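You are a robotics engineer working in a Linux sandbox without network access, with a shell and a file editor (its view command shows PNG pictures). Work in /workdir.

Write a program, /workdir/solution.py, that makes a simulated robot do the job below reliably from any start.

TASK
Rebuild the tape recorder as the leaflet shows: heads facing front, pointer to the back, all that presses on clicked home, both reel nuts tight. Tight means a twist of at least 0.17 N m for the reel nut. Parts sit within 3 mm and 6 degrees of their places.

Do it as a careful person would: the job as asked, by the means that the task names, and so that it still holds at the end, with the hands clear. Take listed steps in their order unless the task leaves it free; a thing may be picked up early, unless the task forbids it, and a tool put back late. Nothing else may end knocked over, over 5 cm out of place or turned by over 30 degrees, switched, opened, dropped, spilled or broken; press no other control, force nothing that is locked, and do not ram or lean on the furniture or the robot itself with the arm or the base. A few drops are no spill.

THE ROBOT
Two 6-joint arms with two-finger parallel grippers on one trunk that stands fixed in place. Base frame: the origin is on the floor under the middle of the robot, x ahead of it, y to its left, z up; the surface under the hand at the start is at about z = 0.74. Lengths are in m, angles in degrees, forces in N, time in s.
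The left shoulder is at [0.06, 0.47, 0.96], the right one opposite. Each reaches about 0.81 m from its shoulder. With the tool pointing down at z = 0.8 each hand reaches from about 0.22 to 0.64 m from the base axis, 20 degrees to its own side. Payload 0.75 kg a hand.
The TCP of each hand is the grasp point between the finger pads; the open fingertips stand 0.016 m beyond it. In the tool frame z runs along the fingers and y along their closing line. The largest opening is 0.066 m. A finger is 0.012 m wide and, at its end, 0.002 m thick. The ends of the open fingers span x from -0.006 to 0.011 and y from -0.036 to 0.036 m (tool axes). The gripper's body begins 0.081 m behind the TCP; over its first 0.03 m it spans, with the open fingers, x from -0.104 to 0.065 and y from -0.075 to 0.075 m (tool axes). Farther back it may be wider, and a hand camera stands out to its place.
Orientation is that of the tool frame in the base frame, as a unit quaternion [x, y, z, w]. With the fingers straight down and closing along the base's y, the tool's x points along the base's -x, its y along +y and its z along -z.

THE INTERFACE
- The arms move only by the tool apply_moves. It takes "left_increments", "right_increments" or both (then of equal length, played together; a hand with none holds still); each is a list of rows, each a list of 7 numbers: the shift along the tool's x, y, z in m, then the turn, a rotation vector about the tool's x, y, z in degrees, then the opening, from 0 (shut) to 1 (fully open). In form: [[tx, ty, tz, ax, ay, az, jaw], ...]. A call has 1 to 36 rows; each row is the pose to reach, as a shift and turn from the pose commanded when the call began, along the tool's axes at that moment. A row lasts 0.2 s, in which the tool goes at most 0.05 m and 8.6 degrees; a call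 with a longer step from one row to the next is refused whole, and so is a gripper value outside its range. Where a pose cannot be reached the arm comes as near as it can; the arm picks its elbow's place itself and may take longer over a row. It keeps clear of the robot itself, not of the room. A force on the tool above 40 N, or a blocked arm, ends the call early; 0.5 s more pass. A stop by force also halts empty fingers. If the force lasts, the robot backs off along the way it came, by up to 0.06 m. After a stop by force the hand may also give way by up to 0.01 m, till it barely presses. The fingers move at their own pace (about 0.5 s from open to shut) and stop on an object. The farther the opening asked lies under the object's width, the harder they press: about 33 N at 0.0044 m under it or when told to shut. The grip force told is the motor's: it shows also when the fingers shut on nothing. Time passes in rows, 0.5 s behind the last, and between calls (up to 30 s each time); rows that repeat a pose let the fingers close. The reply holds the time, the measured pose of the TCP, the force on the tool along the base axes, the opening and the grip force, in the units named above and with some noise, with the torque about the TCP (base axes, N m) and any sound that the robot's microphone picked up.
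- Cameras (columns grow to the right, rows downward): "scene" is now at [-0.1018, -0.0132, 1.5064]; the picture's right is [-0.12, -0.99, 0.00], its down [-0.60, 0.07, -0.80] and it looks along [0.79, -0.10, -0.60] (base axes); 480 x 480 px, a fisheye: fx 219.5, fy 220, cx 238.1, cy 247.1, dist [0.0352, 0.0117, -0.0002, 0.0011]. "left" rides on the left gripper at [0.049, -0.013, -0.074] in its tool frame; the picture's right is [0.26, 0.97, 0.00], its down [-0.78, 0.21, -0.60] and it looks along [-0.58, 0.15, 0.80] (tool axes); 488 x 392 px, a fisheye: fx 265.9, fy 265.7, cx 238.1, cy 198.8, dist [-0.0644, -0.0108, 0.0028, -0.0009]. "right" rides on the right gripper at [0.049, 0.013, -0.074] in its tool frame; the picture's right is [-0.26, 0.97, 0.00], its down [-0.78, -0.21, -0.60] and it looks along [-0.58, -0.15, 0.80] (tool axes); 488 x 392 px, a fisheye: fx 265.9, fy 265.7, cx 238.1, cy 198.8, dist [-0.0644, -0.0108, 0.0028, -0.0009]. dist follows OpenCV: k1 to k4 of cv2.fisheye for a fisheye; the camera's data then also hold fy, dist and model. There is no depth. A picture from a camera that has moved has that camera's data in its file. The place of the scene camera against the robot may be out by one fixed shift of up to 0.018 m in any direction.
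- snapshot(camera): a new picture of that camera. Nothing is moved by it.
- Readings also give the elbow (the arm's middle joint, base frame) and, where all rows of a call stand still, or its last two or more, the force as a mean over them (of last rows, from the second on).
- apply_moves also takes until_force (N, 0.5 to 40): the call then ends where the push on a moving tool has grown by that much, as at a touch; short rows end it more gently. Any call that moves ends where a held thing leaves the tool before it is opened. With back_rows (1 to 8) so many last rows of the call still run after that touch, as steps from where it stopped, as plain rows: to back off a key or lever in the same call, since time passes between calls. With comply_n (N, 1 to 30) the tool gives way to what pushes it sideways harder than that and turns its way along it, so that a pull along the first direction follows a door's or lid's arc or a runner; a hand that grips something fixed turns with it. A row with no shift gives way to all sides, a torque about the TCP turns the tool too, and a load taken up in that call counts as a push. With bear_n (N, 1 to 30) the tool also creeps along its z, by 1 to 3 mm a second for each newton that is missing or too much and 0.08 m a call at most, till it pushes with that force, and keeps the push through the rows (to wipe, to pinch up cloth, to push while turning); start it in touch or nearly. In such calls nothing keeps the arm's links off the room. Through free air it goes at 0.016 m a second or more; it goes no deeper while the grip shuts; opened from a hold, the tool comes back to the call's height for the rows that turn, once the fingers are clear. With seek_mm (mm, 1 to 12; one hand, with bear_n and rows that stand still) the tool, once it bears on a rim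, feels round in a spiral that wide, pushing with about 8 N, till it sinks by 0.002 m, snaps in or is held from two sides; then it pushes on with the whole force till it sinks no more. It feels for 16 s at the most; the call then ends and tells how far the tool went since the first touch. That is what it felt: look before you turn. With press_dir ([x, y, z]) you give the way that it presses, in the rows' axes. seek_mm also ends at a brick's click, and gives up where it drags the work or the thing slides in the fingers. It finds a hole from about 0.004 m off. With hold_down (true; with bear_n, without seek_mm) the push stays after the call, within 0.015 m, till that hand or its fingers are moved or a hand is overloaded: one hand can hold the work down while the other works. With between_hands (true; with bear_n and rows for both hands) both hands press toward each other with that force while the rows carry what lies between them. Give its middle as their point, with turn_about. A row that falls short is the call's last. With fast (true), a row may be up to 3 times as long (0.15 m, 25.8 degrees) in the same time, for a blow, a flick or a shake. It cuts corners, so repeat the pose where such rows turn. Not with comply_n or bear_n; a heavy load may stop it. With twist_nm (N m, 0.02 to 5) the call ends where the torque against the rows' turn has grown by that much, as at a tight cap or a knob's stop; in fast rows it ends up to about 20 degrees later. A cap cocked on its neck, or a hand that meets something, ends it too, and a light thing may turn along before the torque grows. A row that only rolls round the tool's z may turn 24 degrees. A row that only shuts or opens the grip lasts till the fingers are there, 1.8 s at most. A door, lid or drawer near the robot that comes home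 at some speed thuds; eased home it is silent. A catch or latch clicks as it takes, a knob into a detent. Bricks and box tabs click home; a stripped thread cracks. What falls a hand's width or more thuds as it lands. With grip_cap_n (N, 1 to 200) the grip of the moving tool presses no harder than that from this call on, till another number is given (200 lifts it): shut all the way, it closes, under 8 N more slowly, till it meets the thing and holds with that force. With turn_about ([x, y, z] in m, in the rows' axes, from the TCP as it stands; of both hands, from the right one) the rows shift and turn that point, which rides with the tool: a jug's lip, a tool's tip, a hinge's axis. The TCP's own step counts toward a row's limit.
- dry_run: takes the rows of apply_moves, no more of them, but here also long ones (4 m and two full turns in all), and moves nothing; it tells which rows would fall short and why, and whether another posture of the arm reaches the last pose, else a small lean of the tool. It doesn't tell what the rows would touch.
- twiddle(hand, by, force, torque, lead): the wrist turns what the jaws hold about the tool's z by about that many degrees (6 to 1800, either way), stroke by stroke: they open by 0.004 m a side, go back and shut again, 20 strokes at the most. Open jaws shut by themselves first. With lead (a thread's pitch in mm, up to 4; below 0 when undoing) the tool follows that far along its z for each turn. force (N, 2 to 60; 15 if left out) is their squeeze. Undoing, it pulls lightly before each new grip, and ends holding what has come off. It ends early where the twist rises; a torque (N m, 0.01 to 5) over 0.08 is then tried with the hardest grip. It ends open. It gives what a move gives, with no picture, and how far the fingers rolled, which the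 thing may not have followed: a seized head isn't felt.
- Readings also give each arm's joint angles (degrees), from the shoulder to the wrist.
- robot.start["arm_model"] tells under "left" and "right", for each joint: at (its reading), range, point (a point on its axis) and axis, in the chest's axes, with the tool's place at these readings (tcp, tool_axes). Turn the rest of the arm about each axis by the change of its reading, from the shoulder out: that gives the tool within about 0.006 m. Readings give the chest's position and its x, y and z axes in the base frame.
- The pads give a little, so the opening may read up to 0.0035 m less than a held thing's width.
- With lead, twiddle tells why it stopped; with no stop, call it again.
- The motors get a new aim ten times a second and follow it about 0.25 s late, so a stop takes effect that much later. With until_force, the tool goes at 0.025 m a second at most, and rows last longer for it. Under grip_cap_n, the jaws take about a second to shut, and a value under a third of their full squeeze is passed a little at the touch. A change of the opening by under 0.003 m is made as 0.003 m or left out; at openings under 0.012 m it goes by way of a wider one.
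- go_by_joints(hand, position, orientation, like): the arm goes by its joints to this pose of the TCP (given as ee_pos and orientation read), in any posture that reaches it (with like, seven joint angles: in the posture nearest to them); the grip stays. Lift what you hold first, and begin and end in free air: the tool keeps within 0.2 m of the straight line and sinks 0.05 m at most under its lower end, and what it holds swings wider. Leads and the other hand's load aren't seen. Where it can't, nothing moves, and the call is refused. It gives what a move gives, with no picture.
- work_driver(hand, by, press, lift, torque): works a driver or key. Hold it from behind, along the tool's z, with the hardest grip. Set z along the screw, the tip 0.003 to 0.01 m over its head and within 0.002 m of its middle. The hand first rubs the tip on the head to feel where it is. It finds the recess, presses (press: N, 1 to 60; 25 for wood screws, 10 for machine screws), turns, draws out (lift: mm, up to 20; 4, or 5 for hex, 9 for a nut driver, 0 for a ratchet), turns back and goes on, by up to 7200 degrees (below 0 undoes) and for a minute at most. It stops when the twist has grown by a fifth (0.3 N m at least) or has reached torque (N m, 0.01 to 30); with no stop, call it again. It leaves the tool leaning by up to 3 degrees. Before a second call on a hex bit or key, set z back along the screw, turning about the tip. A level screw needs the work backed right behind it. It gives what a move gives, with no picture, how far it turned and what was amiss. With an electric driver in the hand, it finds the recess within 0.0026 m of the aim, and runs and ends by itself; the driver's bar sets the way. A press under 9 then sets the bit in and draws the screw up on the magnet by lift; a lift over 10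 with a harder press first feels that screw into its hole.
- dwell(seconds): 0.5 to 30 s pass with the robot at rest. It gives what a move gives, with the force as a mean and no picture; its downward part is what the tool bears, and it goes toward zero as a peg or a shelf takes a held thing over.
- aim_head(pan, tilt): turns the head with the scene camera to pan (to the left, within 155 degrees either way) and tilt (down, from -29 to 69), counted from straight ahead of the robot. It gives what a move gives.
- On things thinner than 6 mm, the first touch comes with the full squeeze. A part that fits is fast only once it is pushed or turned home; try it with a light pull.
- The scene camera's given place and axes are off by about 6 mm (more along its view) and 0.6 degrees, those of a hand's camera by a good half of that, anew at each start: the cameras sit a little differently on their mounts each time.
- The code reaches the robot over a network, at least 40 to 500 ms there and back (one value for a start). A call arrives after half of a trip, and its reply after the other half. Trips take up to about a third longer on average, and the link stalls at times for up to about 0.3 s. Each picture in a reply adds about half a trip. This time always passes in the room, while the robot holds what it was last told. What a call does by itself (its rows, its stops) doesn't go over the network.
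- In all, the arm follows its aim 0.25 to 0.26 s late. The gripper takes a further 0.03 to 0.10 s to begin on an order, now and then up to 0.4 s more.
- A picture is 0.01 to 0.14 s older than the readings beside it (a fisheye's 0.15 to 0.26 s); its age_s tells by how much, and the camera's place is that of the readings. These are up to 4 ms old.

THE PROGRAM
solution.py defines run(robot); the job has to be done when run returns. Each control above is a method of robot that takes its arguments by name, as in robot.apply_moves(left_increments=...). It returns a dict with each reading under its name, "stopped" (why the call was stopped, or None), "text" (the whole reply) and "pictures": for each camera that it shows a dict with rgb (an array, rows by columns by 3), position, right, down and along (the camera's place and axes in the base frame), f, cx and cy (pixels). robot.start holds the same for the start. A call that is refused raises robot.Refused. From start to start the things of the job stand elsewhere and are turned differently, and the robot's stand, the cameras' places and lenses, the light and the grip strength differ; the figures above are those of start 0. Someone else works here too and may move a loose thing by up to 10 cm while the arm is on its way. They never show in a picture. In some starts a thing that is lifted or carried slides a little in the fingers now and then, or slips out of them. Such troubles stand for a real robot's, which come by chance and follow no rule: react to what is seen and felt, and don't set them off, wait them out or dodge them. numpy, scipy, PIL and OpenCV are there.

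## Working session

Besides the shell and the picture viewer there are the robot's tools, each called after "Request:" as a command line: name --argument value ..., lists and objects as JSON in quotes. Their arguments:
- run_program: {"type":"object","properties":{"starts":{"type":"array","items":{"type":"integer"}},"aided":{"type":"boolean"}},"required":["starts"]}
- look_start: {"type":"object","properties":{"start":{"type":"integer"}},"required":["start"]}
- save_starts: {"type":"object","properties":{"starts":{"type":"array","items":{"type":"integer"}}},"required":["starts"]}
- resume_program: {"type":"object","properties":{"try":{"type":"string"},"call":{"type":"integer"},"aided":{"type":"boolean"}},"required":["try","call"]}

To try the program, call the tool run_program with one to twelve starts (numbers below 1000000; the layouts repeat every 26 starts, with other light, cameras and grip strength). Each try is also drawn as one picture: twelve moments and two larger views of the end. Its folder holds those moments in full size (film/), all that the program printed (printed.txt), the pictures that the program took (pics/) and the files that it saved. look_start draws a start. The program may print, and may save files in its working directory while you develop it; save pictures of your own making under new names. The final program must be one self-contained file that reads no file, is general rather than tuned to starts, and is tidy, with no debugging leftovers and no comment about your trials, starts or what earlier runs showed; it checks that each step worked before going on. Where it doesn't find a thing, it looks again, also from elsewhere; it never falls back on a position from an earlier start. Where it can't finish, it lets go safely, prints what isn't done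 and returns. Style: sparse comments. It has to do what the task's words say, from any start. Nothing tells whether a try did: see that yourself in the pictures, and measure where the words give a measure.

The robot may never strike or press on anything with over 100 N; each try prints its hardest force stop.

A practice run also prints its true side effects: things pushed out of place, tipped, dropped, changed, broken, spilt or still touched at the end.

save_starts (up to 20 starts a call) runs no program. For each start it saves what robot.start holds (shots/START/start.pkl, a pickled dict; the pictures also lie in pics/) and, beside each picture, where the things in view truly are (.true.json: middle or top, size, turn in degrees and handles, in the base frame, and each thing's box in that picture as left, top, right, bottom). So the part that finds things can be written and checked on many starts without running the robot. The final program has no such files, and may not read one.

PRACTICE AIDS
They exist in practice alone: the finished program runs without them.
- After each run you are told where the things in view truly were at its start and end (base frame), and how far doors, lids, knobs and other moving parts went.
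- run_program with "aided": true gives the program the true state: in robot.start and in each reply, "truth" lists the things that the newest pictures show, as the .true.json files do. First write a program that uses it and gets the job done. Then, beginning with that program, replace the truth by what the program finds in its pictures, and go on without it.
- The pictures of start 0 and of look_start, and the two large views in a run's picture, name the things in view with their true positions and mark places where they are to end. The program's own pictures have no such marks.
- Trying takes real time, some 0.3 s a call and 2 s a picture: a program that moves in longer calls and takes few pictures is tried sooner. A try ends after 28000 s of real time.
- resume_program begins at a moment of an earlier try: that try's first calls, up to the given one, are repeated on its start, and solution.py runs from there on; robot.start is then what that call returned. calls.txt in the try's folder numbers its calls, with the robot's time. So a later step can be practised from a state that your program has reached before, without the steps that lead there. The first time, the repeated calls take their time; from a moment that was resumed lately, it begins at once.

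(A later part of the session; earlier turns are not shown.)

```bash
cd /workdir && ls -la . src exp && wc -l src/*.py exp/*.py *.py
```

```text
.:
total 324
drwxr-xr-x 10 agent agent  4096 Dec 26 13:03 .
drwxr-xr-x 22 root  root   4096 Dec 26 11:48 ..
-rw-r--r--  1 agent agent  1159 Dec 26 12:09 a1.py
-rw-r--r--  1 agent agent   383 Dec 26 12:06 a2.py
-rw-r--r--  1 agent agent  2144 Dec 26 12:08 ba.py
-rwxr-xr-x  1 agent agent   284 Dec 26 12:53 build.sh
-rw-r--r--  1 agent agent  4053 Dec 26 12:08 cal_d.py
-rw-r--r--  1 agent agent   699 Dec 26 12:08 cal_d2.py
-rw-r--r--  1 agent agent   568 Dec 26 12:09 cal_d3.py
-rw-r--r--  1 agent agent  1998 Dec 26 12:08 cal_f.py
-rw-r--r--  1 agent agent  4288 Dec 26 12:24 cal_p.py
-rw-r--r--  1 agent agent  1494 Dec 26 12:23 cal_p2.py
-rw-r--r--  1 agent agent   998 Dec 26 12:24 cal_p3.py
-rw-r--r--  1 agent agent  1204 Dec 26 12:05 cam0.py
-rw-r--r--  1 agent agent 17202 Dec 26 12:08 deck.pkl
-rw-r--r--  1 agent agent 19577 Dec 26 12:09 deck2.pkl
-rw-r--r--  1 agent agent 18720 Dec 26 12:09 deck3.pkl
drwxr-xr-x  2 agent agent  4096 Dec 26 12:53 exp
-rw-r--r--  1 agent agent  2166 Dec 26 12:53 fake.py
-rw-r--r--  1 agent agent  7137 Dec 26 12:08 finger.pkl
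-rw-r--r--  1 agent agent  1180 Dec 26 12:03 kin0.py
-rw-r--r--  1 agent agent 51767 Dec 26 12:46 layouts.pkl
-rw-r--r--  1 agent agent  2689 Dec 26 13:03 lib.py
-rw-r--r--  1 agent agent   640 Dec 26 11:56 mont.py
-rw-r--r--  1 agent agent  8983 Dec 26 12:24 parts.pkl
drwxr-xr-x  2 agent agent  4096 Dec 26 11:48 pics
drwxr-xr-x 26 agent agent  4096 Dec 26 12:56 runs
-rw-r--r--  1 agent agent   994 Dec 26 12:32 servo_data.py
drwxr-xr-x 22 agent agent  4096 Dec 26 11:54 shots
-rw-r--r--  1 agent agent 44479 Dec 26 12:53 solution.py
drwxr-xr-x  2 agent agent  4096 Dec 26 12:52 src
drwxr-xr-x  2 agent agent  4096 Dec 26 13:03 src_v1
drwxr-xr-x  3 agent agent  4096 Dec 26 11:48 start0
-rw-r--r--  1 agent agent   733 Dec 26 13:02 t1.py
-rw-r--r--  1 agent agent  1066 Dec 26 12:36 t_kp.py
-rw-r--r--  1 agent agent   959 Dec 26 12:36 t_kp2.py
-rw-r--r--  1 agent agent  1573 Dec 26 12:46 t_lay.py
-rw-r--r--  1 agent agent   680 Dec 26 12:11 t_loc.py
-rw-r--r--  1 agent agent   645 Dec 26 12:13 t_loc2.py
-rw-r--r--  1 agent agent  3281 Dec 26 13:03 t_paint.py
-rw-r--r--  1 agent agent   951 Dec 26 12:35 util.py
drwxr-xr-x  2 agent agent  4096 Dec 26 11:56 v

exp:
total 52
drwxr-xr-x  2 agent agent 4096 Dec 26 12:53 .
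drwxr-xr-x 10 agent agent 4096 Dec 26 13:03 ..
-rw-r--r--  1 agent agent 1318 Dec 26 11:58 base.py
-rw-r--r--  1 agent agent 1070 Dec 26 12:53 base2.py
-rw-r--r--  1 agent agent 5400 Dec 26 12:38 common.py
-rw-r--r--  1 agent agent 1682 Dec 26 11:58 e1.py
-rw-r--r--  1 agent agent 2025 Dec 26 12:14 e2.py
-rw-r--r--  1 agent agent 3332 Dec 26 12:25 e3.py
-rw-r--r--  1 agent agent 1881 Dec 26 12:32 e4.py
-rw-r--r--  1 agent agent 5021 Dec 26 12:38 e5.py
-rw-r--r--  1 agent agent 3511 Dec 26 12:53 e6.py

src:
total 60
drwxr-xr-x  2 agent agent  4096 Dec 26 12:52 .
drwxr-xr-x 10 agent agent  4096 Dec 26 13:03 ..
-rw-r--r--  1 agent agent 10681 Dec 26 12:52 arm.py
-rw-r--r--  1 agent agent  2051 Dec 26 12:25 dev.py
-rw-r--r--  1 agent agent  1227 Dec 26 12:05 geom.py
-rw-r--r--  1 agent agent  3981 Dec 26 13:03 locate.py
-rw-r--r--  1 agent agent  5234 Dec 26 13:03 models.py
-rw-r--r--  1 agent agent  5730 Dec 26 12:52 plan.py
-rw-r--r--  1 agent agent 11519 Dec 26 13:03 solids.py
   207 src/arm.py
    66 src/dev.py
    62 src/geom.py
    86 src/locate.py
   100 src/models.py
   113 src/plan.py
   223 src/solids.py
    29 exp/base.py
    22 exp/base2.py
   131 exp/common.py
    34 exp/e1.py
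    31 exp/e2.py
    56 exp/e3.py
    34 exp/e4.py
    71 exp/e5.py
    68 exp/e6.py
    24 a1.py
     6 a2.py
    36 ba.py
    49 cal_d.py
    10 cal_d2.py
    14 cal_d3.py
    31 cal_f.py
    52 cal_p.py
    27 cal_p2.py
    19 cal_p3.py
    21 cam0.py
    38 fake.py
    23 kin0.py
    51 lib.py
    15 mont.py
    20 servo_data.py
   939 solution.py
    15 t1.py
    19 t_kp.py
    15 t_kp2.py
    21 t_lay.py
    12 t_loc.py
    15 t_loc2.py
    54 t_paint.py
    21 util.py
  2880 total
```

```bash
cd /workdir && cat src/geom.py src/solids.py src/models.py
```

```text
import time

import cv2
import numpy as np
from scipy import ndimage
from scipy.spatial.transform import Rotation

MM = 1e-3
DEG = np.pi / 180
X, Y, Z = np.eye(3)


# ---------------------------------------------------------------- poses

def unit(v):
    return v / np.maximum(np.linalg.norm(v, axis=-1, keepdims=True), 1e-12)


def wrap(a):
    return (a + np.pi) % (2 * np.pi) - np.pi


def turn(v):
    return cv2.Rodrigues(np.asarray(v, float))[0]


def turn_vector(R):
    return Rotation.from_matrix(R).as_rotvec()


def pose(p=(0, 0, 0), R=None):
    T = np.eye(4)
    T[:3, 3] = p
    if R is not None:
        T[:3, :3] = R
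    return T


def inv(T):
    return pose(-T[:3, :3].T @ T[:3, 3], T[:3, :3].T)


def apply(T, p):
    return np.asarray(p) @ T[:3, :3].T + T[:3, 3]


def shifted(T, d):
    return pose(T[:3, 3] + d, T[:3, :3])


def nudged(T, d):
    """T shifted by d[:3] and turned about its own origin by d[3:], both in the outer axes."""
    return pose(T[:3, 3] + d[:3], turn(d[3:]) @ T[:3, :3])


def gap(A, B):
    """The nudge that takes A to B."""
    return np.r_[B[:3, 3] - A[:3, 3], turn_vector(B[:3, :3] @ A[:3, :3].T)]


def angle(a, b):
    return np.arccos(np.clip(unit(a) @ unit(b), -1, 1))


# ---------------------------------------------------------------- shapes

# Colour, then how far its brightness and its tint vary with the light.
PAINTS = np.array([
    (28, 27, 25, 0.5, 0.1), (56, 52, 50, 0.45, 0.08), (90, 82, 78, 0.45, 0.07), (135, 128, 116, 0.3, 0.07),
    (238, 222, 182, 0.35, 0.07), (190, 170, 135, 0.4, 0.1), (242, 236, 222, 0.35, 0.08), (72, 140, 135, 0.3, 0.07),
    (178, 166, 156, 0.3, 0.05), (175, 130, 85, 0.4, 0.15), (210, 60, 50, 0.45, 0.3), (80, 110, 195, 0.45, 0.18),
    (150, 100, 60, 0.4, 0.2), (150, 142, 128, 0.8, 0.12), (150, 115, 45, 0.7, 0.25)])
BLACK, DARK, RUBBER, GREY, CREAM, IVORY, WHITE, TEAL, STONE, WOOD, RED, BLUE, TAPE, STEEL, BRASS = range(len(PAINTS))


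class Solid:
    """A convex solid between two rings of points, given in mm."""

    def __init__(self, low, high, paint, top=None, trust=1.0):
        low, high = np.asarray(low, float) * MM, np.asarray(high, float) * MM
        n = len(low)
        i, j = np.arange(n), np.roll(np.arange(n), -1)
        self.points = np.vstack([low, high])
        self.middle = self.points.mean(0)
        self.radius = np.linalg.norm(self.points - self.middle, axis=1).max()
        normals = unit(np.vstack([np.cross(high[j] - low, high - low[j]) * 1e6,
                                  np.cross(low, low[j]).sum(0) * 1e6, np.cross(high, high[j]).sum(0) * 1e6]))
        centres = np.vstack([(low + low[j] + high + high[j]) / 4, low.mean(0), high.mean(0)])
        self.normals = normals * np.sign(((centres - self.middle) * normals).sum(1))[:, None]
        self.offsets = (self.normals * centres).sum(1)
        self.ends = np.vstack([np.c_[i, j], np.c_[i, j] + n, np.c_[j, j + n]])
        self.faces = np.vstack([np.c_[i, i * 0 + n], np.c_[i, i * 0 + n + 1], np.c_[i, j]])
        self.sharp = (self.normals[self.faces[:, 0]] * self.normals[self.faces[:, 1]]).sum(1) < 0.85
        self.paints, self.trust = np.array([paint] * (n + 1) + [paint if top is None else top]), trust


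def ring(x, y, r, z, n, phase=0.0):
    a = phase + np.arange(n) * 2 * np.pi / n
    return np.c_[x + r * np.cos(a), y + r * np.sin(a), np.full(n, z)]


def round_bar(x, y, r, z0, z1, paint, r1=None, n=None, **kw):
    n = n or (16 if r < 5 else 24 if r < 15 else 48)
    k = 1 + (np.pi / n) ** 2 / 3
    return Solid(ring(x, y, r * k, z0, n), ring(x, y, (r1 or r) * k, z1, n), paint, **kw)


def prism(outline, z0, z1, paint, **kw):
    return Solid([(*p, z0) for p in outline], [(*p, z1) for p in outline], paint, **kw)


def box(x0, x1, y0, y1, z0, z1, paint, **kw):
    return prism([(x0, y0), (x1, y0), (x1, y1), (x0, y1)], z0, z1, paint, **kw)


def cast(origin, rays, placed):
    """Depth, shade, paint and owner (index into placed, -1 for none) of what each ray meets first."""
    depth, owner = np.full(len(rays), np.inf), np.full(len(rays), -1)
    shade, paint = np.zeros(len(rays)), np.full(len(rays), -1)
    for k, (solids, T) in enumerate(placed):
        o, d = (origin - T[:3, 3]) @ T[:3, :3], rays @ T[:3, :3]
        for s in solids:
            m = s.middle - o
            far = m @ m - s.radius ** 2
            near = np.flatnonzero(d @ m > np.sqrt(far)) if far > 0 else np.arange(len(d))
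            if not len(near):
                continue
            rate = d[near] @ s.normals.T
            rate[np.abs(rate) < 1e-9] = 1e-9
            t = (s.offsets - s.normals @ o) / rate
            entry = np.where(rate < 0, t, -np.inf)
            face, t0 = entry.argmax(1), entry.max(1)
            hit = (t0 > 0) & (t0 < np.where(rate > 0, t, np.inf).min(1)) & (t0 < depth[near])
            near, face = near[hit], face[hit]
            depth[near], owner[near], paint[near] = t0[hit], k, s.paints[face]
            shade[near] = 0.65 + 0.35 * np.maximum(s.normals[face] @ T[2, :3], -0.5)
    return depth, shade, paint, owner


# ---------------------------------------------------------------- pictures

class View:
    """One fisheye picture and the pose T of its camera (x right, y down, z along)."""

    def __init__(self, picture):
        self.image = cv2.GaussianBlur(picture['rgb'].astype(np.float32), (0, 0), 0.5)
        self.f = np.array([picture['f'], picture['fy']])
        self.c = np.array([picture['cx'], picture['cy']])
        self.k = np.r_[np.asarray(picture['dist'])[::-1], 1.0]
        u, _, vt = np.linalg.svd(np.c_[picture['right'], picture['down'], picture['along']])
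        self.T = pose(picture['position'], u @ vt)
        self.riders = []

    def project(self, points, T=None):
        T = self.T if T is None else T
        p = (points - T[:3, 3]) @ T[:3, :3]
        r = np.hypot(p[..., 0], p[..., 1]) + 1e-12
        t = np.arctan2(r, p[..., 2])
        d = np.where(t < 1.4, t * np.polyval(self.k, t * t), t * 5)
        return p[..., :2] * (d / r)[..., None] * self.f + self.c

    def rays(self, uv):
        m = (np.asarray(uv, float) - self.c) / self.f
        d = np.linalg.norm(m, axis=-1) + 1e-12
        table = np.linspace(0, 1.4, 700)
        t = np.interp(d, table * np.polyval(self.k, table ** 2), table)
        return np.concatenate([m * (np.sin(t) / d)[..., None], np.cos(t)[..., None]], -1) @ self.T[:3, :3].T

    def inside(self, uv, margin=3):
        h, w = self.image.shape[:2]
        u, v = uv[..., 0], uv[..., 1]
        return ((u > margin) & (u < w - 1 - margin) & (v > margin) & (v < h - 1 - margin)
                & (np.linalg.norm(uv - self.c, axis=-1) < self.f[0] * LENS_CIRCLE - margin))

    def sample(self, uv):
        flat = np.asarray(uv, np.float32).reshape(-1, uv.shape[-2], 2)
        out = cv2.remap(self.image, flat[..., 0], flat[..., 1], cv2.INTER_LINEAR, borderMode=cv2.BORDER_REPLICATE)
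        return out.reshape(*uv.shape[:-1], 3)

    def carried(self):
        """What rides with the camera, placed in the world."""
        return [(solids, self.T @ T) for solids, T in self.riders]


LENS_CIRCLE = 1.0


class Edges:
    """Points on the edges that some solids should show in a view, and the picture's edges near them."""

    def __init__(self, view, sought, others, reach, spacing=3.0):
        self.view = view
        eye = view.T[:3, 3]
        a, b, trust, source = [], [], [], []
        for k, (solids, T) in enumerate(sought):
            o = (eye - T[:3, 3]) @ T[:3, :3]
            for j, s in enumerate(solids):
                front = (s.normals @ o > s.offsets)[s.faces]
                shown = np.flatnonzero(((front[:, 0] != front[:, 1]) | (front[:, 0] & s.sharp)) & (s.trust > 0))
                ends = apply(T, s.points)[s.ends[shown]]
                a.append(ends[:, 0]), b.append(ends[:, 1]), trust.append(np.full(len(shown), s.trust))
                source.append(np.c_[shown * 0 + k, shown * 0 + j, shown])
        a, b, trust, source = (np.concatenate(v) for v in (a, b, trust, source))
        along = unit(b - a)
        nearest = a + along * np.clip(((eye - a) * along).sum(1), 0, np.linalg.norm(b - a, axis=1))[:, None]
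        pixels = np.linalg.norm(b - a, axis=1) / np.linalg.norm(nearest - eye, axis=1) * view.f[0]
        count = np.clip(np.ceil(pixels / spacing), 1, 400).astype(int)
        e = np.repeat(np.arange(len(a)), count)
        part = (np.arange(len(e)) - np.repeat(np.cumsum(count) - count, count) + 0.5) / count[e]
        points = a[e] + (b - a)[e] * part[:, None]
        uv = view.project(points)
        step = (view.project(points + along[e] * 1e-4) - uv) * 1e4 * (np.linalg.norm(b - a, axis=1) / count)[e, None]
        keep = view.inside(uv)
        e, part, points, uv, step = e[keep], part[keep], points[keep], uv[keep], step[keep]
        normal = unit(step[:, ::-1] * [1, -1])
        n = len(uv)
        rays = view.rays(np.vstack([uv, uv - 1.2 * normal, uv + 1.2 * normal]))
        depth, shade, paint, owner = (a.reshape(3, n) for a in cast(eye, rays, sought + others))
        colour, depth = PAINTS[paint, :3] * shade[..., None], np.minimum(depth, 9)
        distance = np.linalg.norm(points - eye, axis=1)
        change = colour[2] - colour[1]
        vague = ((paint[1:] >= STEEL) | (owner[1:] < 0)).any(0)
        hidden = (depth[0] < distance - 0.0012) | ((owner[1:] >= len(sought)) & (depth[1:] < distance - 0.01)).any(0)
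        flush = np.abs(depth[1] - depth[2]) < 0.004
        contrast = np.linalg.norm(change, axis=1)
        keep = ~hidden & ((contrast > 12) | (vague & ~flush))
        self.points, self.uv, self.normal = points[keep], uv[keep], normal[keep]
        self.source, self.part = source[e][keep], part[keep]
        self.weight = (trust[e] * np.minimum(np.linalg.norm(step, axis=1) / 3, 1) * np.where(vague, 0.5, 1))[keep]
        self.change, self.vague = change[keep], vague[keep]
        self.search(reach)

    def search(self, reach):
        if not len(self.uv):
            self.offset = self.strength = np.zeros((0, 1))
            return
        s = np.arange(-reach - 2, reach + 3.0)
        line = self.uv[:, None] + s[:, None] * self.normal[:, None]
        side = self.normal[:, None, ::-1] * [0.8, -0.8]
        profile = (self.view.sample(line) + self.view.sample(line + side) + self.view.sample(line - side)) / 3
        slope = (profile[:, 2:] - profile[:, :-2]) / 2
        r = np.where(self.vague[:, None], np.linalg.norm(slope, axis=2), (slope * unit(self.change)[:, None]).sum(2))
        before, peak, after = r[:, :-2], r[:, 1:-1], r[:, 2:]
        found = (peak > before) & (peak >= after) & (peak > 2.5) & self.view.inside(line[:, 2:-2], 2)
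        self.offset = s[2:-2] + np.clip(0.5 * (after - before) / np.maximum(2 * peak - before - after, 1e-6), -1, 1)
        due = np.where(self.vague, 20, np.clip(0.2 * np.linalg.norm(self.change, axis=1), 6, 30))
        self.strength = np.where(found, np.minimum(peak / due[:, None], 1) ** 2, 0)

    def pull(self, moved, width):
        """For points moved along their normals: where the nearby picture edges lie, and how much they count."""
        w = self.strength * np.exp(-0.5 * ((self.offset - moved[:, None]) / width) ** 2)
        total = w.sum(1)
        return (w * self.offset).sum(1) / (total + 1e-9), self.weight * total / (total + 0.1)

    def support(self, width=1.0):
        """The weight of the edges that the picture bears out."""
        return float(self.weight @ (self.strength * np.exp(-0.5 * (self.offset / width) ** 2)).max(1, initial=0))

    def slopes(self, pivot):
        """Pixels along the normal for a nudge of the points about the pivot."""
        g = np.stack([((self.view.project(self.points + 1e-5 * d) - self.uv) * self.normal).sum(1) for d in np.eye(3)], 1)
        return np.c_[g, np.cross(self.points - pivot, g)] * 1e5


def best_nudge(edge_sets, pivot, stiffness, home, widths):
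    """The nudge about the pivot that lays the edges on the pictures, held toward `home` by `stiffness`."""
    slopes = [e.slopes(pivot) for e in edge_sets]
    d = np.zeros(6)
    for width in widths:
        H, g = stiffness.copy(), stiffness @ home
        for e, J in zip(edge_sets, slopes):
            aim, w = e.pull(J @ d, width)
            w = w / max(1.0, (width / 2) ** 2)
            H += J.T @ (J * w[:, None])
            g += J.T @ (w * aim)
        d = np.linalg.solve(H, g)
    return d, H


def spring(shift, twist, axes=np.eye(3)):
    """Stiffness for spreads in mm and degrees along the given axes."""
    K = np.zeros((6, 6))
    K[:3, :3] = axes @ np.diag(np.ones(3) / (np.asarray(shift) * MM) ** 2) @ axes.T
    K[3:, 3:] = axes @ np.diag(np.ones(3) / (np.asarray(twist) * DEG) ** 2) @ axes.T
    return K


# ---------------------------------------------------------------- the bench, in mm

# The bench frame has its origin on the mat under the middle of the deck, x away from the robot.
DECK = 68.0
TABLE = -11.6
MAT = (-197.7, 138.0, -388.5, 388.5)
BLOCK = 9.7
HEAD_X, HEAD_Y = -49.0, (38.0, 8.0, -22.0)
COVER_AT = (-52.0, 8.0)
POSTS = ((-30.0, 116.0), (-30.0, -116.0), (-68.0, -80.0))
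SHAFT = (-86.1, 112.0)
SPINDLES = ((52.2, 68.0), (52.2, -68.0))


def recorder():
    d = DECK
    s = [box(-110, 110, -140, 140, d - 1, d, CREAM), box(-115, 115, -145, 145, 3, d - 1, DARK, trust=0),
         box(-63.9, -39.5, -35.2, 51.1, d, d + BLOCK, GREY),
         box(-106, -80.3, -16.5, 32.5, d, d + 4.5, DARK), box(-103.3, -83, -14.1, 30.1, d + 4.5, d + 4.8, WHITE),
         round_bar(-49.4, -80, 5.8, d, d + 5.8, DARK), round_bar(-49.4, -80, 2.6, d, d + 27.7, STEEL),
         Solid(ring(*SHAFT, 7.1, d, 6), ring(*SHAFT, 7.1, d + 2.9, 6), BRASS), round_bar(*SHAFT, 2.9, d, d + 12.6, BRASS)]
    for y, paint in zip(HEAD_Y, (RUBBER, RED, BLUE)):
        s += [round_bar(HEAD_X, y + k, 1.6, d + BLOCK, d + BLOCK + 0.03, BLACK) for k in (-4.5, 4.5)]
        s.append(box(-69.9, -66.1, y - 8, y + 8, d, d + 0.03, paint))
    steps = [(p, 3.8, 23, 2.9, 35.2) for p in SPINDLES] + [(p, 5.8, 12.2, 2.9, 33.9) for p in POSTS]
    steps += [((COVER_AT[0], COVER_AT[1] + k), 4.7, 18.7, 2.4, 26.9) for k in (-52.1, 52.1)]
    for p, r0, z0, r1, z1 in steps:
        s += [round_bar(*p, r0, d, d + z0, STEEL), round_bar(*p, r1, d + z0, d + z1, STEEL)]
    return s + [round_bar(*p, 9.9, d, d + 0.8, DARK) for p in SPINDLES]


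BENCH = recorder() + [
    box(*MAT, TABLE, 0, WOOD, top=TEAL), box(-233, 460, -598, 598, -40, TABLE, WOOD, top=STONE, trust=0),
    box(-195.2, -178.9, -42.3, 42.3, 0, 0.05, WHITE), box(-66.3, -42.1, 238.5, 343, 0, 9.6, WHITE, trust=0.3)]
BENCH += [round_bar(65.5, y, 15, 0, 9, WHITE, trust=0) for y in (318, -318)]

LEAFLET = [Solid([(0, y, 0) for y in (-208, 208)] + [(3, y, 0) for y in (208, -208)],
                 [(140, y, 272) for y in (-208, 208)] + [(143, y, 272) for y in (208, -208)], WHITE),
           box(3, 140, -208, 208, 0, 3, IVORY, trust=0)]


def finger(s):
    """The finger on the tool's side s, with the gripper shut."""
    def section(z, x0, x1, y0, y1):
        return [(x0, s * y0, z), (x1, s * y0, z), (x1, s * y1, z), (x0, s * y1, z)]
    tip, waist = section(16, -0.65, 9.24, -0.11, 1.67), section(-37.9, -20.31, 19.7, 5.4, 25.72)
    lobe = [ring(17.96, -49.5, 9.88, s * y, 20)[:, [0, 2, 1]] for y in (7.3, 26.58)]
    return [Solid(tip, waist, BLACK), Solid(waist, section(-55.9, -26.88, 21, 7.24, 27.7), BLACK),
            Solid(*lobe, BLACK, trust=0.5),
            Solid(section(-55.9, -26, 25, 8, 27), section(-85, -26, 25, 9, 27), BLACK, trust=0)]


FINGERS = (finger(1), finger(-1))
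JAW = 0.066


def fingers(opening):
    return [(FINGERS[0], pose([0, opening / 2, 0])), (FINGERS[1], pose([0, -opening / 2, 0]))]


# ---------------------------------------------------------------- the parts, in mm, standing as they do when fitted

def spot(r, z, paint):
    return round_bar(0, 0, r, z - 0.03, z + 0.03, paint)


def head(paint):
    bulge = prism([(-8.6 - 3.5 * (1 - t * t), 7.5 * t) for t in np.linspace(-1, 1, 7)], 0.7, 16.5, STEEL)
    pins = [round_bar(0, y, 1.2, -9, 0, BRASS, n=8, trust=0.5) for y in (-4.5, 4.5)]
    return [box(-8.6, 6.1, -7.7, 7.7, 0, 17.6, paint), bulge] + pins


def reel(paint):
    def sector(r0, r1, a0, a1, z):
        return prism([(r * np.cos(a), r * np.sin(a)) for r, a in ((r0, a0), (r1, a0), (r1, a1), (r0, a1))], z, z + 0.6, paint)
    s = [round_bar(0, 0, 21.9, 0, 10.5, paint, n=32), spot(5.3, 10.5, BLACK)]
    for z in (0, 9.9):
        s += [sector(44.3, 51.1, a * DEG, (a + 12) * DEG, z) for a in range(0, 360, 12)]
        s += [sector(20, 47, (a - 17.6) * DEG, (a + 17.6) * DEG, z) for a in (0, 120, 240)]
    return s


SHAPES = {
    'black head': head(DARK), 'red head': head(RED), 'blue head': head(BLUE),
    'cover': [box(-18.7, 18.7, -62, 62, 13, 15, DARK, top=RUBBER), box(-18.7, -16.7, -62, 62, 0, 13, DARK),
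              box(16.7, 18.7, -62, 62, 0, 13, DARK), box(-3.1, 3.1, -56, 56, 15, 15.3, WHITE)],
    'pinch roller': [round_bar(0, 0, 13, 0, 13.7, DARK, top=RUBBER), round_bar(0, 0, 6.5, -0.03, 13.73, BRASS),
                     round_bar(0, 0, 3.7, -0.06, 13.76, BLACK)],
    'guide roller': [round_bar(0, 0, 9.75, z, z + 1.6, STEEL) for z in (0, 12.2)]
    + [round_bar(0, 0, 7.8, 1.6, 12.2, STEEL), round_bar(0, 0, 3.6, -0.03, 13.83, DARK)],
    'cap': [round_bar(0, 0, 7.35, 0, 9.9, IVORY, top=CREAM), spot(3.2, 0, GREY)],
    'knob': [round_bar(0, 0, 13.4, 0, 1.8, DARK, top=RUBBER), round_bar(0, 0, 11, 1.8, 17.1, DARK, top=RUBBER),
             spot(3.3, 0, BLACK), box(0.5, 11.3, -0.9, 0.9, 2.5, 17.4, WHITE)],
    'platform': [round_bar(0, 0, 26.1, 0, 10, STEEL), round_bar(0, 0, 25.7, 10, 12.3, DARK, top=RUBBER),
                 spot(4.25, 12.3, BLACK)],
    'red reel': reel(RED) + [round_bar(0, 0, 28, 0.6, 9.9, TAPE, n=32)], 'silver reel': reel(STEEL),
    'nut': [round_bar(0, 0, 12.2, 4.2, 13.9, DARK, top=RUBBER), round_bar(0, 0, 7.5, 0, 4.2, DARK, trust=0.3),
            spot(3.25, 13.9, BLACK)]}
```

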